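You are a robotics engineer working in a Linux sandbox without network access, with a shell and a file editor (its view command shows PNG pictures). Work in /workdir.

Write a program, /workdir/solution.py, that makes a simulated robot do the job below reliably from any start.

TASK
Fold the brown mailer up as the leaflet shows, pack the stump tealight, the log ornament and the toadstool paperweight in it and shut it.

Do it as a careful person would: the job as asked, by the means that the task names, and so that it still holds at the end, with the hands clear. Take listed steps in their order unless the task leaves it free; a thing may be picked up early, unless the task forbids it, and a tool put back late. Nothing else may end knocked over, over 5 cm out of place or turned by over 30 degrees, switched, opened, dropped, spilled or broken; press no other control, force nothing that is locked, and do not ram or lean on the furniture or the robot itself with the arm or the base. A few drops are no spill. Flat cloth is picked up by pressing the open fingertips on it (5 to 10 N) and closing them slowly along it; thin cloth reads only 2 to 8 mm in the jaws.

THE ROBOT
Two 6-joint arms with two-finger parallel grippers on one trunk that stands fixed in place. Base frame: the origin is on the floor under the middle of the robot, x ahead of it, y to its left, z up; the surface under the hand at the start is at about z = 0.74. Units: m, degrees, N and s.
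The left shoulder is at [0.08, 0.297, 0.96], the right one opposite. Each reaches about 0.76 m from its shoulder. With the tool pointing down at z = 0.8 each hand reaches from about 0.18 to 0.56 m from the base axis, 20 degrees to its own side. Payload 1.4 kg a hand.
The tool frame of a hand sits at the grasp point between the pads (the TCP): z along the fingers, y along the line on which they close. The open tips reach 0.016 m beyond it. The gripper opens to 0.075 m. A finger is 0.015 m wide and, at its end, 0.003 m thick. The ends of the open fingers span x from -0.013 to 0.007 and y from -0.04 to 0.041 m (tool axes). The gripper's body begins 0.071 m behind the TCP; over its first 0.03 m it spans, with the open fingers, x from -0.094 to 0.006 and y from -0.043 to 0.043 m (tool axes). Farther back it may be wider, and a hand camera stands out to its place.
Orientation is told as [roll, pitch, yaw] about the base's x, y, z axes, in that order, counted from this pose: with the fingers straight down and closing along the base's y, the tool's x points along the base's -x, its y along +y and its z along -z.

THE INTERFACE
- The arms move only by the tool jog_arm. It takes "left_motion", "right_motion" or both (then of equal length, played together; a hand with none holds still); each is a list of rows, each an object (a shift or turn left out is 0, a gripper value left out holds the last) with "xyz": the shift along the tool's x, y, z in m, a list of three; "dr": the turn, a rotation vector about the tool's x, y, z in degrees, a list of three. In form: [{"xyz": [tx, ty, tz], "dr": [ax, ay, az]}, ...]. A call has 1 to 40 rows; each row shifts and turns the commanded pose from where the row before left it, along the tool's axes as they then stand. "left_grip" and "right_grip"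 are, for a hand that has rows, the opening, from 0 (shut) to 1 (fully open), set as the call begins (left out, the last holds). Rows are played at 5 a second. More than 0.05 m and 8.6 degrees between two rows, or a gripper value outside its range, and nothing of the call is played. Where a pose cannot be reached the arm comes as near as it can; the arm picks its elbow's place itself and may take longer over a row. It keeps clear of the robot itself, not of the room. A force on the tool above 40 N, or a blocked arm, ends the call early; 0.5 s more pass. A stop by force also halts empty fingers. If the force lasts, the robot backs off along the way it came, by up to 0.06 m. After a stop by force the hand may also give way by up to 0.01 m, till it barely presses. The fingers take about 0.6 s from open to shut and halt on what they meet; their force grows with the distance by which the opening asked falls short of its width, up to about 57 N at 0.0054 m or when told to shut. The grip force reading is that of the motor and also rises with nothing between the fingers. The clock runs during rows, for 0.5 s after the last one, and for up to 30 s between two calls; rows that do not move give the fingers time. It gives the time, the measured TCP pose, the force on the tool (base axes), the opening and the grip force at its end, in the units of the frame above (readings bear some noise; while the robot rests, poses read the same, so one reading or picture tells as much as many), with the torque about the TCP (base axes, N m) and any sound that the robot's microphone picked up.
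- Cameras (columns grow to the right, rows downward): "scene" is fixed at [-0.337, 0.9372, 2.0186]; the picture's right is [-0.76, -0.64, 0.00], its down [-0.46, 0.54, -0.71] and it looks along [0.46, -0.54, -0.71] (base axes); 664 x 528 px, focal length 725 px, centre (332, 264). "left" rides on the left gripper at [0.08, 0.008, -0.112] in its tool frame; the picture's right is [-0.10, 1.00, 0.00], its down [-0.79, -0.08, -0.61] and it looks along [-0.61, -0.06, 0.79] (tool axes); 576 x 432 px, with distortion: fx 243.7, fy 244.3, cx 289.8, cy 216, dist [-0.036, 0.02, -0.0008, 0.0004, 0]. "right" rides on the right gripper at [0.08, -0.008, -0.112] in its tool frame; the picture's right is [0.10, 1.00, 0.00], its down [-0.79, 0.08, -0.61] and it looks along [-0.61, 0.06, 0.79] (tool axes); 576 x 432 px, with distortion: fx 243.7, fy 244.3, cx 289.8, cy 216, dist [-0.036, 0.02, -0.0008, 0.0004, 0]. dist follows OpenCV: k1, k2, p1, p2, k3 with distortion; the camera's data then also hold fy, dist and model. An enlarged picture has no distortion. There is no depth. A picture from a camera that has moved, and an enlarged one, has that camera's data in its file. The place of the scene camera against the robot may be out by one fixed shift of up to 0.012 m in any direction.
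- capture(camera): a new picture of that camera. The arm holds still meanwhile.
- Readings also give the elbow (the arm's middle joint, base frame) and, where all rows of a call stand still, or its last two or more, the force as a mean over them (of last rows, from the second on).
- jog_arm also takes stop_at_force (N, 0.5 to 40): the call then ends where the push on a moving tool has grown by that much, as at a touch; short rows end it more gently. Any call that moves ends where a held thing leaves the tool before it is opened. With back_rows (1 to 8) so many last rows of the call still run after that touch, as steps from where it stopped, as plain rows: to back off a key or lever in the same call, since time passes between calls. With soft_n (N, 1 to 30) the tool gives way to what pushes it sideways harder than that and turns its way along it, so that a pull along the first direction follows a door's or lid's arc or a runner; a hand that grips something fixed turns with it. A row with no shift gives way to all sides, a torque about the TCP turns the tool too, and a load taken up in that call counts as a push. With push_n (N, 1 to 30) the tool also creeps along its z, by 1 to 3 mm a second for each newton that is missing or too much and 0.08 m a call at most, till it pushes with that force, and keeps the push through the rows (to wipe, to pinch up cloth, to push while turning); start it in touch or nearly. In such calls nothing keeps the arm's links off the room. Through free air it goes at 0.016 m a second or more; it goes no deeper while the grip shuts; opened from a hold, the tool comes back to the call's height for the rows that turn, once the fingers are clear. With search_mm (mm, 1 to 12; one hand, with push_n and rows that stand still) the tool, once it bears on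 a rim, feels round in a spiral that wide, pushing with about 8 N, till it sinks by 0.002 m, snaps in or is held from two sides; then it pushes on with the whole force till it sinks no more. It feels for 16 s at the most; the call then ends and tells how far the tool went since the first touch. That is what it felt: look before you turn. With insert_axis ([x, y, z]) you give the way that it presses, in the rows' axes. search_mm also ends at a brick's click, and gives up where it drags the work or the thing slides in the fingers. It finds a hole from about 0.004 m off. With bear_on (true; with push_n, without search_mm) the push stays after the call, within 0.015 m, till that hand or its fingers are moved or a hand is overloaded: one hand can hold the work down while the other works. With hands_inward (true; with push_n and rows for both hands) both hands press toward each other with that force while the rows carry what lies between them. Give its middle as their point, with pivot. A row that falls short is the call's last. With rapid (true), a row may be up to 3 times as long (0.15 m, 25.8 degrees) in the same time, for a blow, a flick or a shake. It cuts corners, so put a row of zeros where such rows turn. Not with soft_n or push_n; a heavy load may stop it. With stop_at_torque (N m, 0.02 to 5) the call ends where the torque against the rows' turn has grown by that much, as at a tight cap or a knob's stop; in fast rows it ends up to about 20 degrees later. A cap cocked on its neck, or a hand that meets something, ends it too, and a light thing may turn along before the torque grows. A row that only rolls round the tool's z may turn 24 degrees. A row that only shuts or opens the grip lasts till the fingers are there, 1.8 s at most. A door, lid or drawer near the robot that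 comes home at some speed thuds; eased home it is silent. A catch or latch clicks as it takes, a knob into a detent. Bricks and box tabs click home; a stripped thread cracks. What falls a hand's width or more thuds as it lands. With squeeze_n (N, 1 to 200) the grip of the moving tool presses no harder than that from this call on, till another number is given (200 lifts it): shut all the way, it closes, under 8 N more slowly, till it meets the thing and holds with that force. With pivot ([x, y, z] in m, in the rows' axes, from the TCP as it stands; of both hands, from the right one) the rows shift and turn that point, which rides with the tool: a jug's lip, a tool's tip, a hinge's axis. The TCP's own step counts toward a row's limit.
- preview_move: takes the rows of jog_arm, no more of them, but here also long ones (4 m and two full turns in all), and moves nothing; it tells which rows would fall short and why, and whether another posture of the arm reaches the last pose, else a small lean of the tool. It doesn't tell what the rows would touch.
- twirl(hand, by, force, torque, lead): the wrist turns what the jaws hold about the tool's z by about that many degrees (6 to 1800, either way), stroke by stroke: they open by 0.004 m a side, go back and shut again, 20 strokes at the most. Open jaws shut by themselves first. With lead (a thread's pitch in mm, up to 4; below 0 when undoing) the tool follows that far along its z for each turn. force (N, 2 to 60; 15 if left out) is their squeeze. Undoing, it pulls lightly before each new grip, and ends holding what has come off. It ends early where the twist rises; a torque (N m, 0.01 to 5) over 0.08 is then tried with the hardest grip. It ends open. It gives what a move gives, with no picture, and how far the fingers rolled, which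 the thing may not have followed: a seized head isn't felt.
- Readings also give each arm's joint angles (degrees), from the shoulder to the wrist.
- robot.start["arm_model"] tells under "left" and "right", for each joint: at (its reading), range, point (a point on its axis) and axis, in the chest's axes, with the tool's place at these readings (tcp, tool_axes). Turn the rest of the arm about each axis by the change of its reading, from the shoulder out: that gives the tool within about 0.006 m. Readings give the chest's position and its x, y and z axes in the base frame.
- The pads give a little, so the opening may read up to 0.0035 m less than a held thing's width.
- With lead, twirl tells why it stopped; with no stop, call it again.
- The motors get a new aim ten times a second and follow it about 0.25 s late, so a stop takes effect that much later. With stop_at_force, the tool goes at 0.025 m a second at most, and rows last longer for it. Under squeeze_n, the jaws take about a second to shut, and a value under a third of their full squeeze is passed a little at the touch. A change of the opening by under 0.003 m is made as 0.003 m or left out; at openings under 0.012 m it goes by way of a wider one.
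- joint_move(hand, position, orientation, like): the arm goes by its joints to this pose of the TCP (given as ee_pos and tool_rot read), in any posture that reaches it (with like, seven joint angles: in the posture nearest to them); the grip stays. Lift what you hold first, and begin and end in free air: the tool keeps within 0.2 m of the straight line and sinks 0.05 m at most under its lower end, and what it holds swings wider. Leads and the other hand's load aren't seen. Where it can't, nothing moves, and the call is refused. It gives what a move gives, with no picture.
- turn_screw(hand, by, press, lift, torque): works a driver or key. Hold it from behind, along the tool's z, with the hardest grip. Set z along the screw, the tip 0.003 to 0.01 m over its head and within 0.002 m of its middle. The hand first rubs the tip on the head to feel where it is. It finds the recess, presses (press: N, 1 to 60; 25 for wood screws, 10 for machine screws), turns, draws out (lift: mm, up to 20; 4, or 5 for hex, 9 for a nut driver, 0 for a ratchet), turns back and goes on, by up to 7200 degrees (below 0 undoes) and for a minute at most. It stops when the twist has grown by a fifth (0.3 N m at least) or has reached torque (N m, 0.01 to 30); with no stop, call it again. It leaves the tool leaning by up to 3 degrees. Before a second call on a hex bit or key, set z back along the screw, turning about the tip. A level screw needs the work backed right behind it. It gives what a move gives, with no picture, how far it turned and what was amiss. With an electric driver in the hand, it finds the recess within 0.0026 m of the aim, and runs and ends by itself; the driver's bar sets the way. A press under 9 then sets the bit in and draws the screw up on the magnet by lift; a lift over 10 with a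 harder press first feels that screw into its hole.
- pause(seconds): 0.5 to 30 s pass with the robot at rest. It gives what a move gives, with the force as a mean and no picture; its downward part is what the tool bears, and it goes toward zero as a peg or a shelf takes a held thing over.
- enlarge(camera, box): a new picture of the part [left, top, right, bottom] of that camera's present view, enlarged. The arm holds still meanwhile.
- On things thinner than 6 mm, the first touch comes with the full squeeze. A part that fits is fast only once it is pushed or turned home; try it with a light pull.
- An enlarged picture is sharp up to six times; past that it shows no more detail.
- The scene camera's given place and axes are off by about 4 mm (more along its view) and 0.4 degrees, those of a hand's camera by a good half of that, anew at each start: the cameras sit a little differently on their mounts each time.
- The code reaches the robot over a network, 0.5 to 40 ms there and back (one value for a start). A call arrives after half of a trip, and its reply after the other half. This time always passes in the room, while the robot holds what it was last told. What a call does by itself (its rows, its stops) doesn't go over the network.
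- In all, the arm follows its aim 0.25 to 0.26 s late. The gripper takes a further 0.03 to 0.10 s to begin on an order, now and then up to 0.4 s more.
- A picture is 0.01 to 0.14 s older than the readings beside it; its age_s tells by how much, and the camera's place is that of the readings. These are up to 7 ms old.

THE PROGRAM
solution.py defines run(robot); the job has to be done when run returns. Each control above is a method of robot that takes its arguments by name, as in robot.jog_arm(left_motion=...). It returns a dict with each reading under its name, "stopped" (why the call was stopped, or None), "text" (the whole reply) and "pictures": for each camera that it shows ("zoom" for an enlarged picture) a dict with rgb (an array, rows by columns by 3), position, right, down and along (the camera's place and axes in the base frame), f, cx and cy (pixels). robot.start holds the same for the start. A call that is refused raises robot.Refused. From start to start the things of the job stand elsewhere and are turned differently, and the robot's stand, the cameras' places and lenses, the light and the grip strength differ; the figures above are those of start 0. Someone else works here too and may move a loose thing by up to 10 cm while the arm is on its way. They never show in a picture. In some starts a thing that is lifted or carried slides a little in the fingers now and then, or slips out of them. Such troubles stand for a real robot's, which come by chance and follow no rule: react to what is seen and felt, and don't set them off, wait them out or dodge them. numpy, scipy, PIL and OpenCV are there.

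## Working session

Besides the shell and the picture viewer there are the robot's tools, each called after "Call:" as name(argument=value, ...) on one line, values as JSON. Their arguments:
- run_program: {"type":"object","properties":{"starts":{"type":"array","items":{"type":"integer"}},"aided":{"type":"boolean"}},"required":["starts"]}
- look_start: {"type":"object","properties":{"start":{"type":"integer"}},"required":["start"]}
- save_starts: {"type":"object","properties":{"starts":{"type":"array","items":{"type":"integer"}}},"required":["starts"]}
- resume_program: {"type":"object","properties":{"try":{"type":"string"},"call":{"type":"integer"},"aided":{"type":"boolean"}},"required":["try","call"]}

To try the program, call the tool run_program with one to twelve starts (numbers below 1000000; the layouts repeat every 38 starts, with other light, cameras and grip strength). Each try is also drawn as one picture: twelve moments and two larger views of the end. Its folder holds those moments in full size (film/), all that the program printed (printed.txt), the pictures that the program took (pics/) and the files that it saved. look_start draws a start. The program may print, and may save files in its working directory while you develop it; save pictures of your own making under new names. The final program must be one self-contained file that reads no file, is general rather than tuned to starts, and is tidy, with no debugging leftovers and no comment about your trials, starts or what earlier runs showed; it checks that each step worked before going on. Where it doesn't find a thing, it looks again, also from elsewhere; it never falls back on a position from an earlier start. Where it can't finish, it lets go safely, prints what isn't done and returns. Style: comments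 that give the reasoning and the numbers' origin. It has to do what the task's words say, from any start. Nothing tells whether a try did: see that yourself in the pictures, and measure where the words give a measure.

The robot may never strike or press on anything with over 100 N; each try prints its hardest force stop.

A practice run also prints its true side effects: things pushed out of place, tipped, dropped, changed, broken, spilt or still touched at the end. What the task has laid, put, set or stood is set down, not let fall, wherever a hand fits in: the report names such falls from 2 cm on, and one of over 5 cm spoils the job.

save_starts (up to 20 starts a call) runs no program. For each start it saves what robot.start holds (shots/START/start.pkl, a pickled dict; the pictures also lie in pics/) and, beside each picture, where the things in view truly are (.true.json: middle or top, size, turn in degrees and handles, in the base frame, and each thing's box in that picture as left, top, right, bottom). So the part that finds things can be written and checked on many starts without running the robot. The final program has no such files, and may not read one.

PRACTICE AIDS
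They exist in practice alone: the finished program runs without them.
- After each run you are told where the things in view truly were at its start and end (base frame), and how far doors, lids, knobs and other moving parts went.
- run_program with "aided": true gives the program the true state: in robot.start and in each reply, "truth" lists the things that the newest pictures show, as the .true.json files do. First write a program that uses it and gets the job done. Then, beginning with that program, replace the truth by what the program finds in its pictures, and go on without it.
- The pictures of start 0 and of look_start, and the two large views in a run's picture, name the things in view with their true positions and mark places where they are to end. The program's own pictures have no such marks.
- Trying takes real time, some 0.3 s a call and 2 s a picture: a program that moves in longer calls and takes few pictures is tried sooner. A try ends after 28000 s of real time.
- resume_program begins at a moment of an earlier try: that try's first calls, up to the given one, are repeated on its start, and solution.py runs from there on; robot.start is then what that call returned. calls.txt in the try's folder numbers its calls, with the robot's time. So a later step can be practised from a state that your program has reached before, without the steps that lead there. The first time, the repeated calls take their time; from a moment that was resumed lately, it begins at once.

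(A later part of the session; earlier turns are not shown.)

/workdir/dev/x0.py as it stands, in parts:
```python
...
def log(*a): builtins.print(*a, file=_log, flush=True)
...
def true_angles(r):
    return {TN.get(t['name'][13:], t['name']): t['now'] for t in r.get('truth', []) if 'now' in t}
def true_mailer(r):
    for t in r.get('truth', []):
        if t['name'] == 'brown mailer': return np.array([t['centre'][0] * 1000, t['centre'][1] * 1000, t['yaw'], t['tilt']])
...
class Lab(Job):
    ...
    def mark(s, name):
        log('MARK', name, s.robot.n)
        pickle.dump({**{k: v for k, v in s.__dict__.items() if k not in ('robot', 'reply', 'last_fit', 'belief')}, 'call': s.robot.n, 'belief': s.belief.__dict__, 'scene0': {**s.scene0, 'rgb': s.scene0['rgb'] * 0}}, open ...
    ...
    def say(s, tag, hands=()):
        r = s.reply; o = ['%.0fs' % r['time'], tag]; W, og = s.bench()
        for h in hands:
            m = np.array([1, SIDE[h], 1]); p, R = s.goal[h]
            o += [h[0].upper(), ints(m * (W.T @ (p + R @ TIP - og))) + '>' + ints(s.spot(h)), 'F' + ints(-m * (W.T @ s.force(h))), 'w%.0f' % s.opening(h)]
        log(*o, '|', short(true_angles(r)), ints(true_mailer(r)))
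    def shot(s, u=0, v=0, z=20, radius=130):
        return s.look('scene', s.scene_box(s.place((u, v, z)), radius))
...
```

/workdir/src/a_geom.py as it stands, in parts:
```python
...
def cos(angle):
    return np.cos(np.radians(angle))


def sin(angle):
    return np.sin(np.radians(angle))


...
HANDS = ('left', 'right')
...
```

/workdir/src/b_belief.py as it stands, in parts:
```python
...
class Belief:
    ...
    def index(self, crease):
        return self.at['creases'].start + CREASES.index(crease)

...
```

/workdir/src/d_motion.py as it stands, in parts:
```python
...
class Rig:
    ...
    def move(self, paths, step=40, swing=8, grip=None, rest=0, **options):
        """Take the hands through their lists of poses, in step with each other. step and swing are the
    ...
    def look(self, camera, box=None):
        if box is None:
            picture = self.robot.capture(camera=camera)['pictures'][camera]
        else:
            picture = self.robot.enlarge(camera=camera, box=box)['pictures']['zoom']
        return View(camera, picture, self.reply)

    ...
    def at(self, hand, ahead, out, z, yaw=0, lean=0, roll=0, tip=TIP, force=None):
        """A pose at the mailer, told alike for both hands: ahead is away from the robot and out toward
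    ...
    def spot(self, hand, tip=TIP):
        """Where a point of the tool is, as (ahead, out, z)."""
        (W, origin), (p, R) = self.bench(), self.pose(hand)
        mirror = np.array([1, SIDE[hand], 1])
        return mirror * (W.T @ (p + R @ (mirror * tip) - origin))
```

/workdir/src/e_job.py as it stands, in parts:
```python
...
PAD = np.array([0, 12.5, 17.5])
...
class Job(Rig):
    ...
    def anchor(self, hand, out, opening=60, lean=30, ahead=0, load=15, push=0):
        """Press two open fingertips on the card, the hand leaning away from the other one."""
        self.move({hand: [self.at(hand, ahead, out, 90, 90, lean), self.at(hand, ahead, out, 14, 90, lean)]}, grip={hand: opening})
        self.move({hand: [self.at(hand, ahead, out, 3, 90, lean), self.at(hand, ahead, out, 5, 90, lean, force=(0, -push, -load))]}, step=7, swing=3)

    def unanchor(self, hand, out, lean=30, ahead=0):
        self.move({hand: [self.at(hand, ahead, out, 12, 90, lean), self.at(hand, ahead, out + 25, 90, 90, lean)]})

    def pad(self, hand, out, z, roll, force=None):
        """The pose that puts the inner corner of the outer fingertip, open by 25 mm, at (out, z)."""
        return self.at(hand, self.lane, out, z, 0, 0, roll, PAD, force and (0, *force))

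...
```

```bash
cd /workdir && cat src/c_vision.py
```

```text
# -------------------------------------------------------------------- pictures

class View:
    """One picture with its camera's data."""

    def __init__(self, name, picture, reply):
        self.name, self.rgb = name, picture['rgb']
        self.height, self.width = self.rgb.shape[:2]
        self.focal = np.array([picture['f'], picture.get('fy', picture['f'])])
        self.centre = np.array([picture['cx'], picture['cy']])
        self.distortion = picture.get('dist', (0, 0, 0, 0))
        self.position = np.array(picture['position']) * 1000
        U, _, V = np.linalg.svd(np.stack([picture['right'], picture['down'], picture['along']], 1))
        self.axes = U @ V
        # Card is brown. Red less blue is linear in the light, so it places an edge without bias;
        # their ratio ignores shadows, so it tells regions apart.
        colour = self.rgb.astype(np.float32)
        self.warmth = colour[..., 0] - colour[..., 2]
        smooth = cv2.GaussianBlur(colour, (0, 0), 1.5) + 4
        self.hue = np.log(smooth[..., 0] / smooth[..., 2])
        self.hidden = np.zeros((self.height, self.width), np.uint8)
        if name != 'scene':
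            self.tool = p, R = tool_reading(reply, name)
            for piece in fingers(reply[name + '_width'] * 1000):
                self.hide(piece @ R.T + p, self.position, self.axes, 4)

    def pixels(self, local):
        """Pixels of points given in the camera's axes."""
        depth = np.maximum(local[..., 2], 10)
        x, y = local[..., 0] / depth, local[..., 1] / depth
        k1, k2, p1, p2 = self.distortion[:4]
        r2 = np.minimum(x * x + y * y, 4)
        gain = 1 + k1 * r2 + k2 * r2 * r2
        bent = [x * gain + 2 * p1 * x * y + p2 * (r2 + 2 * x * x), y * gain + p1 * (r2 + 2 * y * y) + 2 * p2 * x * y]
        return np.stack(bent, -1) * self.focal + self.centre

    def hide(self, piece, c, R, margin):
        """Mark the pixels that a convex piece covers, widened by a margin in mm."""
        local = (piece - c) @ R
        if local[:, 2].max() > 10:
            hull = cv2.convexHull(self.pixels(local).clip(-9000, 9000).astype(np.int32))
            cv2.fillConvexPoly(self.hidden, hull, 1)
            cv2.polylines(self.hidden, [hull], True, 1, 1 + int(2 * margin * self.focal[0] / max(local[:, 2].max(), 100)))

    def shows(self, uv):
        """Which pixels lie in the picture and are not covered by the robot."""
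        inside = (uv > 3).all(-1) & (uv[..., 0] < self.width - 4) & (uv[..., 1] < self.height - 4)
        return inside & (self.lookup(self.hidden, uv) == 0)

    def lookup(self, image, uv):
        return image[(uv[..., 1] + .5).astype(int).clip(0, self.height - 1),
                     (uv[..., 0] + .5).astype(int).clip(0, self.width - 1)]


def card_hits(placed, c, points, skip):
    """Along the rays from c through the points (at 1), the nearest hit on a panel other than skip."""
    nearest = np.full(len(points), np.inf)
    for name, (R, t, _) in placed.items():
        eye, rays = (c - t) @ R, (points - c) @ R
        with np.errstate(divide='ignore', invalid='ignore'):
            reach = -eye[2] / rays[:, 2]
        outline = PANELS[name][3]
        spot = eye[:2] + np.nan_to_num(reach, posinf=0, neginf=0)[:, None] * rays[:, :2]
        hit = (reach > 0) & (skip != name) & (spot > outline.min(0)).all(1) & (spot < outline.max(0)).all(1)
        hit[hit] = within(outline, spot[hit])
        nearest[hit] = np.minimum(nearest[hit], reach[hit])
    return nearest


class Outline:
    """The mailer's edges as a view should show them, given the terms x."""

    def __init__(self, belief, view, x):
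        c, axes, camera_twists = belief.camera(view, x)
        placed = belief.panels(x)
        points, normals, tangents, names = [], [], [], []
        for name, (R, t, _) in placed.items():
            p, n = EDGES[name]
            facing = UP * np.sign((c - t) @ R[:, 2])        # take the rim of the face that is seen
            points.append((p + facing * CARD / 2) @ R.T + t)
            normals.append(n @ R.T)
            tangents.append(np.cross(n, UP) @ R.T)
            names += [name] * len(p)
        points, normals, tangents = map(np.concatenate, (points, normals, tangents))
        names = np.array(names)
        local = (points - c) @ axes
        uv = view.pixels(local)
        seen = view.shows(uv) & (local[:, 2] > 20)
        behind = np.full(len(points), np.inf)
        behind[seen] = card_hits(placed, c, points[seen] + 1.5 * normals[seen], names[seen])
        gap = (behind - 1) * np.linalg.norm(local, axis=1)
        seen &= gap > -1
        points, normals, tangents, local = points[seen], normals[seen], tangents[seen], local[seen]
        self.uv, self.names = uv[seen], names[seen]
        self.on_card = np.isfinite(behind[seen])
        self.along = unit(view.pixels(local + tangents @ axes) - self.uv)
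        self.out = self.along @ [[0, -1], [1, 0]]
        self.out *= np.sign(((view.pixels(local + normals @ axes) - self.uv) * self.out).sum(1))[:, None]
        # Where the dark cut face is turned to the camera, the picture darkens outward whatever lies behind.
        self.either_way = self.on_card & ((unit(c - points) * normals).sum(1) < .25)
        # Pixels by which each point moves for a unit of each term.
        self.shift = np.zeros((len(points), 2, len(x)))
        for k in (0, 1):
            slope = np.stack([view.pixels(local + .5 * a)[:, k] - view.pixels(local - .5 * a)[:, k] for a in axes], 1)
            wrench = np.c_[np.cross(points, slope), slope]
            for name, (*_, twists) in placed.items():
                mine = self.names == name
                self.shift[mine, k] = wrench[mine] @ (twists - camera_twists).T
        self.slope = np.einsum('ik,ikn->in', self.out, self.shift)

    def spread(self, P):
        """How far the edges may lie from their expected place, in pixels."""
        return np.sqrt(((self.slope @ P) * self.slope).sum(1))

    def search(self, view, reach):
        """Offsets of the edges found across the outline within reach pixels, and their weights."""
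        image = cv2.GaussianBlur(view.warmth, (0, 0), max(.7, reach / 10))
        steps = np.arange(-reach, reach + .1, .5)
        spots = self.uv[:, None] + self.out[:, None] * steps[None, :, None]
        profile = sum(map_coordinates(image, (spots + k * self.along[:, None]).T[::-1], order=1, mode='nearest').T
                      for k in (-1.5, 0, 1.5))
        drop = -gaussian_filter1d(profile, 1.2, axis=1, order=1)
        drop[self.either_way] = abs(drop[self.either_way])
        rows = np.arange(len(drop))
        best = np.argmax(drop * np.exp(-.5 * (steps / reach) ** 2), 1).clip(1, len(steps) - 2)
        before, peak, after = (drop[rows, best + k] for k in (-1, 0, 1))
        offset = steps[best] + .5 * np.clip(.5 * (before - after) / np.minimum(before - 2 * peak + after, -1e-6), -1, 1)
        strong = max(np.percentile(peak, 70), 1e-3) * np.where(self.on_card, .4, .8)
        return offset, np.clip(peak / strong, 0, 1) ** 2


def lock_on(belief, view, x, rng):
    """Find the outline roughly: try guesses drawn from the belief and narrow down on the best."""
    P = belief.P
    for _ in range(8):
        outline = Outline(belief, view, x)
        free = np.flatnonzero(~outline.on_card)[::2]
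        if len(free) < 15:
            break
        band = np.percentile(outline.spread(P), 70)
        if band < 2:
            break
        values, vectors = np.linalg.eigh(P)
        guesses = rng.standard_normal((1200, len(x))) @ (vectors * np.sqrt(values.clip(0))).T
        guesses[0] = 0
        uv = outline.uv[free] + (guesses @ outline.shift[free].reshape(-1, len(x)).T).reshape(len(guesses), -1, 2)
        step = outline.out[free] * np.clip(band / 2, 3, 14)
        contrast = view.lookup(view.hue, uv - step) - view.lookup(view.hue, uv + step)
        score = (np.clip(contrast / .6, -1, 1) * view.shows(uv)).sum(1)
        best = guesses[np.argsort(-score)[:40]]
        # Keep only what moves the outline, so that unseen terms stay at their means.
        J = outline.slope[free]
        gain = np.linalg.solve(np.linalg.inv(belief.P) + J.T @ J / len(free) * 25, J.T @ J / len(free) * 25)
        x = belief.x + gain @ (x + best[:10].mean(0) - belief.x)
        P = .6 * np.cov(best.T) + .12 * P
    return x


def fit_outline(belief, view, x, reaches):
    """Iterated Kalman update on the outline's edges. Returns the terms, their covariance, the
    outline and for each of its points how well the picture bears it out (0 to 1)."""
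    prior = np.linalg.inv(belief.P)
    for reach in reaches:
        outline = Outline(belief, view, x)
        if len(outline.uv) < 20:
            return None
        offset, strength = outline.search(view, reach)
        J, step = outline.slope, np.zeros(len(x))
        tolerance = max(.7, reach / 5)
        for _ in range(6):
            support = strength / (1 + ((offset - J @ step) / (1.5 * tolerance)) ** 2) ** 2
            weight = support / (1.2 * tolerance) ** 2
            information = prior + J.T @ (J * weight[:, None])
            step = np.linalg.solve(information, J.T @ (weight * offset) + prior @ (belief.x - x))
        x = x + step
    return x, np.linalg.inv(information), outline, support


def table_map(belief, view, image, grid, z=TABLE):
    """An image as it falls on a level plane, sampled at the grid's (x, y), and where it is seen."""
    c, R, _ = belief.camera(view, belief.x)
    local = (np.dstack([grid, np.full(grid.shape[:2], z)]) - c) @ R
    uv = view.pixels(local).astype(np.float32)
    return cv2.remap(image, uv[..., 0], uv[..., 1], cv2.INTER_LINEAR), view.shows(uv) & (local[..., 2] > 20)


def find_blank(belief, view):
    """The flat blank's (x, y, yaw) and the share of its outline that the view bears out."""
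    cell, half = 4., 72
    grid = np.stack(np.meshgrid(np.arange(-100, 960, cell), np.arange(-640, 680, cell), indexing='ij'), -1)
    hue, seen = table_map(belief, view, view.hue, grid, TABLE + CARD)
    points, normals = (np.concatenate([edges[k] for edges in EDGES.values()])[:, :2] for k in (0, 1))
    free = ~np.any([within(panel[3], points + 8 * normals) for panel in PANELS.values()], 0)
    points, normals = points[free][::2], normals[free][::2]
    # Contrast across the outline for 24 directions, so that trying a place is a sum of shifted maps.
    contrast = []
    for direction in range(0, 360, 15):
        dx, dy = round(2 * cos(direction)), round(2 * sin(direction))
        inner, outer = (np.roll(hue, (s * dx, s * dy), (0, 1)) for s in (1, -1))
        contrast.append(np.clip((inner - outer) / .6, -1, 1) * seen)
    rows, columns = hue.shape[0] - 2 * half, hue.shape[1] - 2 * half
    best = (-1, None)
    for yaw in range(-180, 180, 3):
        R = rz(yaw)[:2, :2]
        corners = np.round(points @ R.T / cell).astype(int) + half
        turned = normals @ R.T
        directions = np.round(np.degrees(np.arctan2(turned[:, 1], turned[:, 0])) / 15).astype(int) % 24
        score = sum(contrast[d][i:i + rows, j:j + columns] for (i, j), d in zip(corners.clip(0, 2 * half), directions))
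        i, j = np.unravel_index(score.argmax(), score.shape)
        best = max(best, (score[i, j] / len(points), (*grid[i + half, j + half], yaw)))
    return best[1], best[0]
```

```bash
cd /workdir && cat dev/x0.py dev/x1.py dev/x3.py dev/x4.py; cat build.sh resume.sh L mont.py; ls runs | tail -20
```

```text
# ---- development helpers
import builtins, pickle, time
np.set_printoptions(precision=1, suppress=True, linewidth=200)
_log = open('log.txt', 'w')
def log(*a): builtins.print(*a, file=_log, flush=True)
TN = {'front wall': 'front', 'back wall': 'back', 'lid': 'lid', 'tuck flap': 'tuck'}
for _a, _e in (('right', '+'), ('left', '-')):
    TN.update({_a + ' front ear': 'front ear' + _e, _a + ' back ear': 'back ear' + _e, _a + ' outer wall': 'outer' + _e, _a + ' wall top': 'top' + _e, _a + ' inner wall': 'inner' + _e, _a + ' wing': 'wing' + _e, _a + ' lid wing': 'wing' + _e})
def true_angles(r):
    return {TN.get(t['name'][13:], t['name']): t['now'] for t in r.get('truth', []) if 'now' in t}
def true_mailer(r):
    for t in r.get('truth', []):
        if t['name'] == 'brown mailer': return np.array([t['centre'][0] * 1000, t['centre'][1] * 1000, t['yaw'], t['tilt']])
def short(d, lim=1.5): return ' '.join('%s%d' % (k.replace('front ear', 'fe').replace('back ear', 'be') + ':', round(v)) for k, v in d.items() if abs(v) > lim)
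def ints(a): return '-' if a is None else '(' + ','.join('%d' % round(k) for k in a) + ')'
CAL = ((-40, 160, 130, 45, 0, 0), (30, 160, 70, 95, 0, -20), (-20, 140, 60, 80, 25, 15), (-50, 140, 70, 30, 25, -25), (-40, 90, 70, -15, 10, 25), (10, 130, 60, 5, -5, -5))
STATE = None
class Spy:
    def __init__(s, robot): s.robot = robot; s.n = 0; s.start = robot.start; s.Refused = robot.Refused
    def __getattr__(s, name):
        def call(**kw):
            r = getattr(s.robot, name)(**kw); s.n += 1; s.last = r
            odd = [l for l in r['text'].split('\n') if l and not l.startswith(('time', 'left_', 'right_', 'chest', 'stops so far', 'left joints allow', 'right joints allow'))]
            if odd and name not in ('capture', 'enlarge'): log('   #%d' % s.n, name, len(kw.get('left_motion', kw.get('right_motion', ()))), ' | '.join(odd)[:300])
            return r
        return call
class Lab(Job):
    n = 0; tag = ''
    def __init__(s, robot):
        super().__init__(Spy(robot))
        if STATE: s.restore()
    def mark(s, name):
        log('MARK', name, s.robot.n)
        pickle.dump({**{k: v for k, v in s.__dict__.items() if k not in ('robot', 'reply', 'last_fit', 'belief')}, 'call': s.robot.n, 'belief': s.belief.__dict__, 'scene0': {**s.scene0, 'rgb': s.scene0['rgb'] * 0}}, open('mark_%s.pkl' % name, 'wb'))
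    def restore(s):
        import zlib, base64
        d = pickle.loads(zlib.decompress(base64.b64decode(STATE))); s.belief.__dict__.update(d.pop('belief')); s.robot.n = d.pop('call'); s.__dict__.update(d)
    def move(s, paths, *a, **kw):
        for h, w in paths.items():
            m = min(joint_margin(h, *p) for p in w)
            if m < 2: log('   MARGIN', h, round(m), [None if joints(h, *p) is None else ints(joints(h, *p)[0]) for p in w if joint_margin(h, *p) == m][:1])
        ok = super().move(paths, *a, **kw)
        import sys
        s.say(sys._getframe(1).f_code.co_name + ':%d' % s.robot.n, paths)
        return ok
    def say(s, tag, hands=()):
        r = s.reply; o = ['%.0fs' % r['time'], tag]; W, og = s.bench()
        for h in hands:
            m = np.array([1, SIDE[h], 1]); p, R = s.goal[h]
            o += [h[0].upper(), ints(m * (W.T @ (p + R @ TIP - og))) + '>' + ints(s.spot(h)), 'F' + ints(-m * (W.T @ s.force(h))), 'w%.0f' % s.opening(h)]
        log(*o, '|', short(true_angles(r)), ints(true_mailer(r)))
    def shot(s, u=0, v=0, z=20, radius=130):
        return s.look('scene', s.scene_box(s.place((u, v, z)), radius))
    def observe(s, view, *a, **kw):
        s.keep(view); x0 = s.belief.x.copy(); sh = super().observe(view, *a, **kw); b = s.belief; tr = true_angles(s.robot.last)
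        log('   see', s.robot.n, view.name, '%.2f' % sh, 'moved', (b.x - x0)[b.at['mailer']], 'err', short({k: v - tr[k] for k, v in b.angles().items() if k in tr}, 2.5))
        return sh
    def keep(s, view, tag=''):
        pickle.dump(dict(view={k: v for k, v in view.__dict__.items() if k not in ('warmth', 'hue')}, x=s.belief.x, P=s.belief.P, reply={k: v for k, v in s.robot.last.items() if k != 'pictures'}, tag=tag), open('view%03d.pkl' % s.robot.n, 'wb'))
    def cheat(s, spread=2):
        for k, v in true_angles(s.reply).items():
            if k in CREASES: s.belief.reset(s.belief.index(k), v, spread if abs(v) > 1 else .3)
    def calibrate(s):
        b = s.belief
        s.move({h: [(np.array([300, 400 * SIDE[h], 950.]), attitude(-20 * SIDE[h]))] for h in HANDS}, grip={'left': 0, 'right': 0})
        view = s.look('scene'); p, sc = find_blank(b, view)
        b.reset(b.at['mailer'], p, [12, 12, 2]); log('blank', np.array(p), sc, s.observe(view), s.observe(s.shot(0, 70, 0, 230)), true_mailer(s.reply))
        c = s.place((0, 50, 0)); c[:2] = c[:2].clip([390, -40], [420, 50])
        for dx, dy, z, yaw, lean, roll in CAL:
            s.move({h: [(c + [dx, dy * SIDE[h], z], attitude(-yaw * SIDE[h], lean, -roll * SIDE[h]))] for h in HANDS})
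            for h in HANDS: s.observe(s.look(h))
        log('mailer', b.x[b.at['mailer']], true_mailer(s.reply))
def run(robot):
    s = Lab(robot); s.calibrate(); T = s.T; s.mark('cal')
    y = true_mailer(robot.start)[1]
    if y > 10: return ident(s)
    def relook():
        s.belief.loosen(s.belief.at['mailer'], [3, 3, 1]); s.observe(s.look('right')); s.look('scene')
    if y < 10:      # side wall
        A = np.array([0, -12.5, 18]); tips = {'right': A}; L = 124.2; c = 65.7
        def at(x, z, roll=20, A=A): return T(93.3 + x, 0, z, 90, 0, roll, A)
        s.mv('up', [T(-40, 0, 80, 20, 20)], [T(228, 0, 80, 90, 0, 20, A)], grip={'right': 25})
        s.move({'left': [T(-40, 0, 16, 20, 20)]}); s.mv('down', [T(-40, 0, -16, 20, 20)], step=6)
        top = 15; name = 'inner+'
    else:
        A = np.array([0, 12.5, 18]); tips = {'right': A}; L = 59; c = 0
        def at(x, z, roll=20, A=A): return T(25, -54 - x, z, 180, 25, -roll, A)
        s.mv('up', [T(-25, 35, 80, 10, 30, 0)], [T(120, -122, 80, 150, 20, -20, A)], grip={'right': 25})
        s.mv('down', [T(25, 35, 80, 10, 30), T(25, 35, 15, 10, 30), T(25, 35, 0, 10, 30), T(20, 22, -25, 10, 30)])
        top = 25; name = 'front'
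    def arc(th, r, roll=20, dz=0): return at(r * cos(th), 1 + dz + r * sin(th), roll)
    roll, pre = 20, 22
    s.move({'right': [arc(0, L + 20, roll, 30), arc(0, L + 6, roll, 12)]}); relook()
    s.mv('touch', None, [arc(0, L + 6, roll, -1)], tips, step=7)
    s.mv('in', None, [arc(0, L - pre * k / 3, roll, z) for k, z in ((1, 0), (2, 1), (3, 2), (3, 3))], tips, step=7, rest=0)
    s.mv('lift', None, [arc(0, L - pre, roll, z) for z in (4, 5, 7)] + [arc(t, L - pre, roll, 3) for t in np.linspace(top / 3, top, 4)], tips, step=8)
    if y < 10:
        s.mv('on', None, [at(92, 42), at(82, 50), at(70, 55), at(62, 54)], tips, step=7, rest=0)
    else:
        for t in (35, 45, 55): s.mv('on', None, [arc(t, L - 18)], tips, step=7, rest=0)
    s.mark('lifted')
    s.mv('off', None, [at(c + 45, 32), at(c + 70, 25)], tips, step=12)
    def tip(th, r): return at(c + r * cos(th) + 4 * sin(th), 3 + r * sin(th) - 2 * cos(th), 20, TIP)
    for th in (60, 75, 90, 105, 120, 135, 150, 165, 90):
        now = true_angles(s.reply).get(name, 0)
        if now < 8: break
        a = max(5, now - 30)
        s.mv('push%d' % th, None, [tip(a, 70), tip(a, 46)] + [tip(t, 46) for t in np.arange(th, a, -15)[::-1]], step=20, grip={'right': 0})
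        if th in (90, 135): s.shot(*s.local(s.goal['right'])[:2], radius=90)
        s.mv('back', None, [tip(t, 46) for t in np.arange(th, max(5, th - 100), -15)] + [tip(max(5, th - 100), 75)], step=20)
    s.shot(*s.local(s.goal['right'])[:2], radius=90)
    s.reply = robot.pause(seconds=10); s.say('wait')

def ident(s):
    T = s.T
    for u, v, yaw, lean, roll in ((135, 0, 0, 20, 0), (160, -30, 60, 0, 15), (130, 30, 90, 25, -20)):
        def both(du, dv, z): return [T(-u - du, v + dv, z, yaw, lean, -roll)], [T(u + du, v + dv, z, 180 - yaw, lean, roll)]
        s.move(dict(zip(HANDS, both(0, 0, 40)))); s.mv('free', *both(0, 0, 15))
        for d in ((0, 0, -8), (0, 0, -20), (15, 0, -20), (-15, 0, -20), (0, 15, -20), (0, -15, -20), (0, -15, -30), (0, 0, -8), (0, 0, 40)):
            s.mv('p', *both(*d), step=6 if d[2] < 0 else 20)
def run(robot):
    s = Lab(robot); s.calibrate(); b = s.belief; s.mark('cal')
    y0 = true_mailer(robot.start)[1]
    s.stand_by(*HANDS)
    s.slide_blank(np.array([380, 40, -180.])); s.mark('p1')
    if abs(wrap(true_mailer(s.reply)[2] - 180)) > 15: return
    if y0 < 10:       # front wall, anchor on the back wall
        s.anchor('right', 70); h = 'left'
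        s.pick_edge(h, 113, 59); s.shot(0, -60, 20, 110)
        for a in (45, 55, 70, 90): s.move({h: [s.on_panel(h, 54, a, 47, 42, 3)]}, step=8)
        s.robot.pause(seconds=20)
        s.move({h: [s.on_panel(h, 54, a, 47, 42) for a in (75, 60, 45, 30)]}, step=12)
        for top in (120, 150, 165, 178):
            s.move({h: [s.on_panel(h, 54, a, 47, 30, 4) for a in np.arange(top, 50, -15)[::-1]]}, step=12, rest=2)
            s.shot(0, -60, 20, 110)
            s.move({h: [s.on_panel(h, 54, a, 47, 42) for a in np.arange(top, top / 2 - 25, -15)]}, step=12)
        s.move({h: [s.on_panel(h, 54, 60, 80, 42)]}); s.shot(0, -60, 20, 110)
    else:
        s.anchor('left', 25); h = 'right'
        s.pick_edge(h, 271, 53); s.shot(0, 200, 20, 110)
        for o, z in ((252, 36), (243, 48), (236, 62)): s.move({h: [s.pad(h, o, z, 45, (-2, 1))]}, step=8)
        s.shot(0, 200, 40, 110)
        for a in (30, 45, 60, 75, 90, 100, 108): s.move({h: [s.pad(h, 54 + 192 * cos(a), 192 * sin(a), 45)]}, step=20)
        s.shot(0, 0, 100, 200); s.look('scene')
        s.move({h: [s.pad(h, 54 + 192 * cos(a), 192 * sin(a), 45) for a in (90, 75, 60, 45)]}); s.shot(0, 100, 100, 200)
        s.mark('half')
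def run(robot):
    s = Lab(robot); b = s.belief; s.lane = -28; h = 'left'; E = 112
    s.anchor('right', 10, ahead=-28, load=25, push=4); say = s.say; s.say = lambda *a: None
    def trial(roll, push):
        log('--', roll, push)
        s.move({h: [s.pad(h, E + 20, 30, roll), s.pad(h, E + 7, 12, roll)]}, grip={h: 25})
        s.move({h: [s.pad(h, E + 7, 1, roll, (0, -2))]}, step=5)
        s.move({h: [s.pad(h, E, 1, roll, (-p, -d)) for p, d in ((3, 4), (6, 4), (push, 3))]}, step=8)
        for a, f in ((0, 0), (3, 2), (7, 3.5), (11, 5), (15, 6), (20, 6), (25, 6), (32, 5), (40, 5), (48, 5)):
            s.move({h: [s.pad(h, 54 + 58 * cos(a), 2 + 58 * sin(a), roll, (-push * cos(a) - f * sin(a), f * cos(a) - push * sin(a)))]}, step=8); t = true_angles(s.reply)
            log('   ', a, s.spot(h, PAD)[1:], ints(s.force(h)), t.get('front'), ints(true_mailer(s.reply)))
            if t['front'] < a - 15: break
        s.move({h: [s.pad(h, E + 20, 60, roll)]}); t = true_angles(s.reply)['front']; log('rest', t)
        return t < 2
    trial(18, 12) and trial(18, 16)
    s.say = say
    if true_angles(s.reply)['front'] < 8: return
    s.unanchor('right', 10, ahead=-28); s.anchor('right', 70, ahead=-28)
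    s.move({h: [s.pad(h, E + 15, 12, 45), s.pad(h, E, 5, 45), s.pad(h, E - 14, 5, 45)]}, step=12)
    s.move({h: [s.on_panel(h, 54, a, 45, 45, 2) for a in (15, 30, 45, 60, 75, 90)]}, step=12)
    s.robot.pause(seconds=20)
    s.move({h: [s.on_panel(h, 54, a, 47, 42) for a in (75, 60, 45, 30)]}, step=12)
    for top in (120, 150, 165, 178):
        s.move({h: [s.on_panel(h, 54, a, 47, 30, 4) for a in np.arange(top, 50, -15)[::-1]]}, step=12, rest=2)
        if top > 160: s.shot(0, -60, 20, 110)
        s.move({h: [s.on_panel(h, 54, a, 47, 42) for a in np.arange(top, top / 2 - 25, -15)]}, step=12)
    s.move({h: [s.on_panel(h, 54, 60, 80, 42)]}); s.shot(0, -60, 20, 110)
#!/bin/bash
# usage: build.sh devfile...   (no argument: the final program)
cd /workdir; cat src/*.py > solution.py; if [ $# -gt 0 ]; then cat dev/x0.py >> solution.py; for f in "$@"; do cat dev/$f.py >> solution.py; done; fi; python3 -m py_compile solution.py
#!/bin/bash
# usage: resume.sh runprefix mark devfile...
cd /workdir; r=$(ls -d runs/$1* | head -1); m=$2; shift; shift; ./build.sh "$@"
python3 - <<F
import zlib,base64,pickle
b=open('$r/mark_$m.pkl','rb').read()
open('solution.py','a').write('\nSTATE=%r\n'%base64.b64encode(zlib.compress(b)))
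print('$r','call',pickle.loads(b)['call'])
F
#!/bin/bash
# L run-prefix [from-pattern]: log without the calibration part
for d in /workdir/runs/$1*; do echo "== $d"; awk -v p="${2:-^mailer|^MARK}" 'f; $0~p{f=1}' $d/log.txt | cut -c1-${W:-210}; done
import sys,cv2,numpy as np,glob
# usage: mont.py run cols gain scale pics...
def mont(files,cols,gain=1,scale=1,out='v/a.png'):
    t=[]
    for f in files:
        im=cv2.imread(f); im=(255*np.clip(im/255.*gain,0,1)**0.8).astype(np.uint8)
        im=cv2.resize(im,(int(664*scale),int(528*scale)),interpolation=cv2.INTER_AREA)
        cv2.putText(im,f.split('/')[-1][:-4],(4,16),0,.5,(0,255,255),1); t.append(im)
    while len(t)%cols: t.append(t[0]*0)
    cv2.imwrite(out,np.vstack([np.hstack(t[k:k+cols]) for k in range(0,len(t),cols)]))
if __name__=='__main__':
    run=sorted(glob.glob('runs/*'))[-1] if sys.argv[1]=='last' else glob.glob('runs/'+sys.argv[1]+'*')[0]
    fs=[]
    for p in sys.argv[5:]: fs+=sorted(f for f in glob.glob(run+'/'+(p if '/' in p else 'pics/'+p)+'*.png') if '/000_' not in f or p.startswith('000'))
    mont(fs,int(sys.argv[2]),float(sys.argv[3]),float(sys.argv[4]))
014_start25
015_start22
015_start5
016_start22
016_start26
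017_start22
017_start26
018_start22
018_start26
019_start22
019_start26
020_start22
020_start26
021_start22
021_start26
022_start22
023_start22
024_start22
025_start22
026_start22
```

View /workdir/start0/pics/000_scene.png

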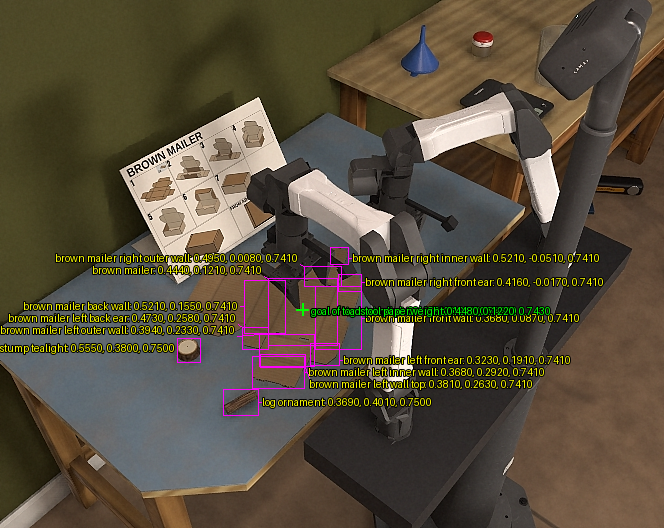

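```bash
cd /workdir && ./L 021_start22 'MARK p1' | head -30; ./L 022 . | head -40
```

```text
== /workdir/runs/021_start22
58s anchor:50 R (0,70,14)>(5,72,18) F(1,-1,0) w60 |  (371,31,-176,0)
60s anchor:51 R (-39,103,-36)>(2,73,4) F(3,-2,-17) w60 |  (371,31,-176,0)
63s pick_edge:52 L (0,108,16)>(1,110,19) F(-1,0,-1) w25 |  (371,31,-176,0)
64s pick_edge:53 L (-2,111,1)>(-1,111,6) F(0,-1,-4) w25 |  (371,31,-176,0)
67s pick_edge:54 L (4,77,15)>(1,92,8) F(2,-3,0) w25 |  (371,31,-176,0)
69s pick_edge:55 L (0,80,49)>(-1,81,48) F(2,-1,0) w25 |  (371,31,-176,0)
70s run:57 L (2,70,52)>(2,70,54) F(1,0,0) w25 |  (371,31,-176,0)
71s run:58 L (1,63,57)>(0,64,56) F(-2,0,1) w25 |  (371,31,-176,0)
72s run:59 L (1,52,62)>(-2,53,59) F(-1,0,0) w25 |  (371,31,-176,0)
73s run:60 L (0,37,62)>(-4,40,60) F(0,-1,0) w25 |  (371,31,-176,0)
95s run:62 L (0,86,32)>(0,86,33) F(3,0,-1) w25 |  (371,31,-176,0)
98s run:63 L (-1,11,50)>(-2,13,51) F(0,0,0) w25 |  (371,31,-176,0)
101s run:65 L (0,79,42)>(1,78,44) F(0,0,-1) w25 |  (371,31,-176,0)
104s run:66 L (-3,2,25)>(-4,4,28) F(1,-1,0) w25 |  (371,31,-176,0)
108s run:68 L (0,69,49)>(1,68,50) F(-1,0,-2) w25 |  (371,31,-176,0)
111s run:69 L (-5,2,11)>(-6,4,14) F(0,0,-1) w25 |  (371,31,-176,0)
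115s run:71 L (0,69,49)>(0,68,48) F(0,-1,1) w25 |  (371,31,-176,0)
118s run:72 L (-6,4,-2)>(-5,3,11) F(2,-4,-6) w25 |  (371,31,-176,0)
122s run:74 L (0,60,54)>(-1,58,52) F(-2,0,0) w25 |  (371,31,-176,0)
123s run:75 L (0,86,78)>(-2,86,75) F(0,1,1) w25 |  (371,31,-176,0)
== /workdir/runs/022_start22
60s anchor:51 R (-39,103,-36)>(4,73,4) F(-1,0,-16) w60 |  (371,31,-176,0)
63s run:52 L (0,108,16)>(2,110,20) F(0,-1,-1) w25 |  (371,31,-176,0)
   see 53 left 0.61 moved [-0.1  0.1 -0. ] err 
64s run:54 L (-2,111,1)>(-1,110,6) F(2,-2,-3) w25 |  (371,31,-176,0)
66s run:56 L (-3,98,-1)>(-1,109,6) F(1,-5,-5) w25 |  (371,31,-176,0)
      2 4 [ -0.8 121.1   2.7]
67s run:57 L (-1,90,2)>(1,95,7) F(-1,1,0) w25 |  (371,31,-176,0)
      4 4 [  1.5 107.1   3.4]
68s run:58 L (0,82,6)>(0,92,7) F(2,-2,-3) w25 |  (371,31,-176,0)
      6 4 [  0.4 103.8   3.1]
69s run:59 L (1,74,9)>(0,91,7) F(-1,-4,-2) w25 |  (371,31,-176,0)
      8 4 [  0.2 103.1   3.2]
70s run:61 L (2,73,12)>(0,91,7) F(1,-5,-3) w25 |  (371,31,-176,0)
      8 3 [  0.1 102.9   3.1]
71s run:62 L (3,75,12)>(0,91,7) F(1,-3,0) w25 |  (371,31,-176,0)
      7 2 [  0.2 103.1   3.2]
72s run:63 L (4,74,14)>(0,91,7) F(0,-3,0) w25 |  (371,31,-176,0)
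      7 1 [  0.2 103.    3.3]
73s run:64 L (4,77,15)>(0,91,7) F(1,-3,0) w25 |  (371,31,-176,0)
      6 0 [  0.3 103.1   3.3]
74s run:66 L (5,76,17)>(0,91,8) F(0,-3,1) w25 |  (371,31,-176,0)
      6 -1 [  0.4 103.1   3.6]
75s run:67 L (6,74,19)>(1,92,9) F(0,-3,1) w25 |  (371,31,-176,1)
      6 -2 [  0.6 103.3   5.1]
```

```bash
cd /workdir && ./L 023 . | cut -c1-140 | head -50; ./L 024 . | cut -c1-140 | head -70
```

```text
== /workdir/runs/023_start22
60s anchor:51 R (-65,104,-32)>(-25,73,4) F(-2,-1,-15) w60 |  (371,31,-176,0)
63s pick_edge:52 L (-28,108,16)>(-27,110,19) F(2,0,0) w25 |  (371,31,-176,0)
64s pick_edge:53 L (-30,111,1)>(-29,111,6) F(-2,0,-3) w25 |  (371,31,-176,0)
66s pick_edge:54 L (-23,75,15)>(-29,99,7) F(-2,-6,-1) w26 |  (371,31,-176,0)
68s pick_edge:55 L (-27,81,49)>(-27,83,48) F(-2,1,0) w25 |  (371,31,-176,0)
== /workdir/runs/024_start22
60s anchor:51 R (-65,104,-32)>(-25,73,4) F(-2,-1,-15) w60 |  (371,31,-176,0)
-- 20 7 [(2, 1), (1, 1), (0, 1), (0, 3), (0, 5), (0, 7), (0, 10), (0, 13)]
    2 1 [111.3   3.2] (-1,5,2) -0.1 0.0 0.0
    1 1 [111.2   3.2] (0,6,1) -0.1 0.0 0.0
    0 1 [111.    3.2] (0,6,0) -0.1 0.0 0.0
    0 3 [111.    3.5] (0,5,-1) -0.1 0.2 0.0
    0 5 [111.    4.3] (1,6,-2) -0.1 0.3 0.0
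    0 7 [110.9   5.1] (0,6,-1) -0.1 0.7 1.0
    0 10 [110.9   8.5] (0,5,-1) -0.1 1.8 2.0
    0 13 [111.   11.5] (-1,4,-1) 0.4 2.7 3.0
-- 10 7 [(2, 1), (1, 1), (0, 1), (0, 3), (0, 5), (0, 7), (0, 10), (0, 13)]
    2 1 [110.7   2.3] (0,5,2) 0.5 0.1 0.0
    1 1 [110.5   2.6] (-1,6,0) 0.5 0.3 0.0
    0 1 [110.3   2.6] (2,5,-2) 0.5 0.2 0.0
    0 3 [110.4   2.4] (0,6,-2) 0.5 0.2 0.0
    0 5 [110.5   3.3] (0,6,0) 0.5 0.5 0.0
    0 7 [110.3   5.3] (0,4,0) 0.5 1.1 1.0
    0 10 [110.5   8.3] (-1,5,0) 0.5 2.2 2.0
    0 13 [110.1  12.5] (0,5,-1) 0.5 3.5 4.0
-- 30 7 [(2, 1), (1, 1), (0, 1), (0, 3), (0, 5), (0, 7), (0, 10), (0, 13)]
    2 1 [111.4   3.9] (-4,6,4) 0.2 0.0 0.0
    1 1 [111.2   4. ] (-2,7,3) 0.2 0.0 0.0
    0 1 [110.9   3.9] (-1,7,-1) 0.2 0.0 0.0
    0 3 [111.    3.9] (0,6,-2) 0.2 0.0 0.0
    0 5 [111.    4.4] (0,6,-2) 0.2 0.3 0.0
    0 7 [111.5   6.2] (0,6,-1) 0.2 0.8 1.0
    0 10 [111.3   9.7] (0,5,-1) 0.2 2.0 2.0
    0 13 [111.1  12. ] (-1,4,-2) 0.4 2.8 3.0
-- 20 4 [(2, 1), (1, 1), (0, 1), (0, 3), (0, 5), (0, 7), (0, 10), (0, 13)]
    2 1 [111.8   3. ] (0,4,2) 0.4 0.2 0.0
    1 1 [111.7   3. ] (0,2,2) 0.4 0.2 0.0
    0 1 [111.5   3.3] (2,3,0) 0.4 0.2 0.0
    0 3 [111.5   3.2] (1,4,-1) 0.4 0.2 0.0
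    0 5 [111.4   4.2] (1,3,-1) 0.4 0.6 1.0
    0 7 [111.5   5.6] (0,4,-2) 0.4 1.1 1.0
    0 10 [111.4   8.4] (1,3,0) 0.4 2.1 2.0
    0 13 [111.5  11.1] (1,2,-1) 0.4 3.0 3.0
-- 20 7 [(2, 1), (1, 1), (0, 1), (0, 3), (0, 5), (0, 7), (0, 10), (0, 13)]
    2 1 [111.    3.3] (1,6,1) 0.0 0.0 0.0
    1 1 [111.    3.2] (0,5,0) 0.0 0.0 0.0
    0 1 [110.8   3.3] (0,6,0) 0.0 0.0 0.0
    0 3 [110.8   3.5] (4,5,-2) 0.0 0.0 0.0
    0 5 [110.9   3.6] (0,5,0) 0.4 0.0 0.0
    0 7 [110.8   5.5] (0,5,-2) 1.9 0.0 0.0
    0 10 [110.8   7.2] (-1,5,-1) 3.9 0.0 0.0
    0 13 [98.3 16.4] (-1,1,-1) 0.6 0.0 0.0
-- 20 4 [(2, 1), (1, 1), (0, 1), (0, 3), (0, 5), (0, 7), (0, 10), (0, 13)]
    2 1 [111.8   3.2] (-1,3,1) 0.0 0.0 0.0
    1 1 [111.7   3.2] (-1,4,1) 0.1 0.0 0.0
    0 1 [111.6   3.2] (-1,4,0) 0.1 0.0 0.0
    0 3 [111.8   3.5] (-1,3,-1) 0.4 0.0 0.0
    0 5 [111.7   3.7] (-1,4,-1) 0.4 0.0 0.0
    0 7 [111.8   4. ] (0,4,-1) 1.0 0.0 0.0
    0 10 [103.2  10.2] (-1,1,-1) 1.2 0.0 0.0
```

```bash
cd /workdir
cat > dev/x5.py <<'E'
TCP = np.zeros(3)
def run(robot):
    s = Lab(robot); b = s.belief; s.lane = -28; L, R = HANDS
    def polar(h, crease, a, r, roll, tip, axial=0, normal=0, dz=0):
        return s.at(h, s.lane, crease + r * cos(a), 1.5 + dz + r * sin(a), 0, 0, roll, tip, (0, -axial * cos(a) - normal * sin(a), normal * cos(a) - axial * sin(a)))
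    s.anchor(R, 72, ahead=-28, load=20, push=3); E = 112
    s.move({L: [s.pad(L, E + 20, 30, 20), s.pad(L, E + 7, 12, 20)]}, grip={L: 25})
    s.move({L: [s.pad(L, E + 7, 1, 20, (0, -2))]}, step=5)
    s.move({L: [s.pad(L, E, 1, 20, (-p, -d)) for p, d in ((3, 4), (6, 4), (7, 3), (7, 1))]}, step=8)
    for angles in ((0, 1, 2, 4), (7, 10), (14,), (18,), (24,), (32,), (40,), (48,)):
        s.move({L: [polar(L, -54, a, 165, 20, PAD, 7, min(1.5, a / 6)) for a in angles]}, step=15)
    s.shot(0, -30, 50, 170)
    s.move({L: [polar(L, -54, a, 165, 20, PAD, f) for a, f in ((40, 5), (32, 4), (25, 2), (22, 0))] + [polar(L, -54, 22, 190, 30, PAD)]}, step=15)
    s.shot(0, -30, 50, 170); s.mark('tilted')
    a = true_angles(s.reply)['back']
    if a < 8: return
    s.move({L: [polar(L, -54, a, 205, 65, TCP)]}, grip={L: 45}); s.look(L)
    s.move({L: [polar(L, -54, a, 153, 65, TCP)]}, step=15)
    s.move({}, grip={L: 0}, rest=5, squeeze_n=30); s.say('pinched', [L]); s.shot(0, -30, 50, 170)
    s.unanchor(R, 72, ahead=-28)
    for w in (25, 35, 45, 60, 75, 90):
        s.move({L: [s.at(L, s.lane, 54 + 45 * cos(w), 1.5 + 45 * sin(w), 0, 0, 90 - w, TCP, (0, 0, -3))]}, step=15)
    s.shot(0, -30, 50, 170); s.mark('upright')
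    s.robot.pause(seconds=20)
    s.move({L: [s.at(L, s.lane, 54 + 45 * cos(w), 1.5 + 45 * sin(w), 0, 0, 90 - w, TCP) for w in (75, 60, 45)]}, step=15)
    s.move({}, grip={L: 30}, rest=3)
    s.move({L: [polar(L, 54, 45, 100, 45, TCP)]}); s.shot(0, -30, 50, 170)
E
./resume.sh 021_start22 p1 x5
```

```text
runs/021_start22 call 49
```

Call:
resume_program(try="021_start22", call=49, aided=true)

```text
start 22: the program ran to its end; ended at 76 s after 16 calls; force stops 0; side effects: mailer back is still touched; picture: runs/027_start22/film.png
truly, at the start (base frame, m): brown mailer middle [0.407, 0.004, 0.741], turned -101.0 degrees; stump tealight middle [0.324, 0.222, 0.75], turned 47.0 degrees; brown mailer inside top [0.411, 0.003, 0.743], turned -101.0 degrees; log ornament middle [0.447, 0.277, 0.75], turned -112.0 degrees; toadstool paperweight middle [0.598, -0.297, 0.75], turned -25.0 degrees; brown mailer left front ear middle [0.348, 0.131, 0.741], turned to -0.0 degrees (shut 90.0, open 0.0); brown mailer right front ear middle [0.304, -0.092, 0.741], turned to -0.0 degrees (shut 90.0, open 0.0); brown mailer front wall middle [0.325, 0.02, 0.741], turned to 0.0 degrees (shut 90.0, open 0.0); brown mailer left outer wall middle [0.43, 0.125, 0.741], turned to -0.0 degrees (shut 90.0, open 0.0); brown mailer left wall top middle [0.437, 0.157, 0.741], turned to 0.0 degrees (shut 90.0, open 0.0); brown mailer left inner wall middle [0.443, 0.189, 0.741], turned to 0.0 degrees (shut 90.0, open 0.0); brown mailer right outer wall middle [0.383, -0.117, 0.741], turned to -0.0 degrees (shut 90.0, open 0.0); brown mailer right wall top middle [0.377, -0.149, 0.741], turned to 0.0 degrees (shut 90.0, open 0.0); brown mailer right inner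 wall middle [0.371, -0.181, 0.741], turned to 0.0 degrees (shut 90.0, open 0.0); brown mailer left back ear middle [0.509, 0.1, 0.741], turned to 0.0 degrees (shut 90.0, open 0.0); brown mailer right back ear middle [0.466, -0.123, 0.741], turned to 0.0 degrees (shut 90.0, open 0.0)
truly, at the end (base frame, m): brown mailer middle [0.371, 0.032, 0.742], turned -176.0 degrees; stump tealight middle [0.324, 0.222, 0.75], turned 47.0 degrees; brown mailer inside top [0.371, 0.028, 0.744], turned -176.0 degrees; log ornament middle [0.447, 0.277, 0.75], turned -112.0 degrees; toadstool paperweight middle [0.598, -0.297, 0.75], turned -25.0 degrees; brown mailer back wall middle [0.376, -0.052, 0.741], turned to 1.0 degrees (shut 90.0, open 0.0); brown mailer lid middle [0.382, -0.134, 0.741], turned to 0.0 degrees (shut 90.0, open 0.0); brown mailer right back ear middle [0.263, -0.058, 0.742], turned to 0.6 degrees (shut 90.0, open 0.0); brown mailer front wall middle [0.366, 0.115, 0.744], turned to -0.1 degrees (shut 90.0, open 0.0); brown mailer right lid wing middle [0.278, -0.141, 0.742], turned to 0.2 degrees (shut 90.0, open 0.0); brown mailer right front ear middle [0.252, 0.106, 0.744], turned to 0.1 degrees (shut 90.0, open 0.0); brown mailer right outer wall middle [0.248, 0.024, 0.742], turned to -0.6 degrees (shut 90.0, open 0.0); brown mailer left back ear middle [0.49, -0.043, 0.742], turned to 0.1 degrees (shut 90.0, open 0.0); brown mailer left lid wing middle [0.485, -0.127, 0.742], turned to 0.1 degrees (shut 90.0, open 0.0); brown mailer right wall top middle [0.215, 0.022, 0.742], turned to 0.0 degrees (shut 90.0, open 0.0); brown mailer tuck flap middle [0.387, -0.212, 0.742], turned to 0.0 degrees (shut 90.0, open 0.0)
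truly, parts that move: brown mailer left front ear turns from 90 (shut) to 0 (open) degrees: -0 at the start, -0 to 0.1 on the way, 0.1 at the end; brown mailer right front ear turns from 90 (shut) to 0 (open) degrees: -0 at the start, -0 to 0.1 on the way, 0.1 at the end; brown mailer front wall turns from 90 (shut) to 0 (open) degrees: 0 at the start, -0.1 to 5.8 on the way, -0.1 at the end; brown mailer left outer wall turns from 90 (shut) to 0 (open) degrees: -0 at the start, -0 to -0 on the way, 0 at the end; brown mailer left wall top turns from 90 (shut) to 0 (open) degrees: 0 at the start, 0 to 0 on the way, 0 at the end; brown mailer left inner wall turns from 90 (shut) to 0 (open) degrees: 0 at the start, 0 to 0 on the way, 0 at the end; brown mailer right outer wall turns from 90 (shut) to 0 (open) degrees: -0 at the start, -0.6 to -0 on the way, -0.6 at the end; brown mailer right wall top turns from 90 (shut) to 0 (open) degrees: 0 at the start, 0 to 0 on the way, 0 at the end
```

```bash
cd /workdir && ./L 027 . ; python3 mont.py 027 3 1.3 0.6 '*'
```

```text
== /workdir/runs/027_start22
60s anchor:51 R (-74,102,-39)>(-26,74,4) F(-1,-4,-20) w60 |  (371,31,-176,0)
63s run:52 L (-28,107,16)>(-29,110,18) F(3,-1,0) w25 |  (371,31,-176,0)
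64s run:53 L (-30,110,1)>(-28,111,6) F(0,-1,-5) w25 |  (371,31,-176,0)
66s run:54 L (-23,74,15)>(-28,99,7) F(0,-7,-1) w26 |  (371,31,-176,0)
67s run:55 L (-22,71,29)>(-28,99,15) F(-1,-5,2) w26 | back:2 (371,31,-176,2)
68s run:56 L (-22,68,47)>(-29,97,33) F(0,-6,0) w26 | back:8 front:3 (371,31,-176,8)
69s run:57 L (-23,66,57)>(-29,95,43) F(0,-7,1) w26 | back:11 front:4 (371,30,-176,11)
70s run:58 L (-23,64,67)>(-29,93,53) F(-2,-6,1) w26 | back:14 front:6 (371,30,-176,14)
71s run:59 L (-24,59,81)>(-35,74,72) F(1,0,1) w25 |  (371,32,-176,1)
72s run:60 L (-25,50,99)>(-26,52,95) F(-1,1,1) w25 |  (371,32,-176,1)
73s run:61 L (-26,40,114)>(-27,41,110) F(0,-1,1) w25 |  (371,32,-176,1)
74s run:62 L (-27,27,127)>(-27,28,126) F(0,0,2) w25 |  (371,32,-176,1)
76s run:64 L (-28,111,78)>(-27,112,79) F(-3,1,0) w25 |  (371,32,-176,1)
MARK tilted 65
```

```bash
cd /workdir && python3 - <<'E'
s=open('dev/x5.py').read()
a=s.index("    s.move({L: [s.pad(L, E + 20, 30, 20)"); b=s.index("    s.shot(0, -30, 50, 170)")
new='''    def engage(roll, push):
        s.move({L: [s.pad(L, E + 20, 30, roll), s.pad(L, E + 7, 12, roll)]}, grip={L: 25})
        s.move({L: [s.pad(L, E + 7, 1, roll, (0, -2))]}, step=5)
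        s.move({L: [s.pad(L, E, 1, roll, (-p, -d)) for p, d in ((3, 4), (6, 4), (push, 3), (push, 1))]}, step=8)
    def tell():
        t = true_angles(s.reply); m = true_mailer(s.reply)
        log('    ', s.reply['time'], s.spot(L, PAD)[1:], t['back'], t['front'], m[3], 'edge z %.1f' % (1.5 + 108 * sin(m[3]) + 59 * sin(m[3] + t['front'])))
    engage(20, 7); tell()
    s.move({L: [polar(L, -54, a, 165, 20, PAD, 7, min(1.5, a / 6)) for a in (0, 1, 2, 4, 7, 11)]}, step=15); tell()
    for k in range(5):
        s.move({L: [s.goal[L]]}, rest=5); tell()
    s.move({L: [s.pad(L, E + 20, 60, 20)]})
    engage(20, 9)
    s.move({L: [polar(L, -54, a, 165, 20, PAD, 9, min(1.5, a / 6)) for a in (1, 4, 10, 20, 32, 45)]}, step=45); tell()
'''
open('dev/x5.py','w').write(s[:a]+new+s[b:])
E
./resume.sh 021_start22 p1 x5
```

```text
runs/021_start22 call 49
```

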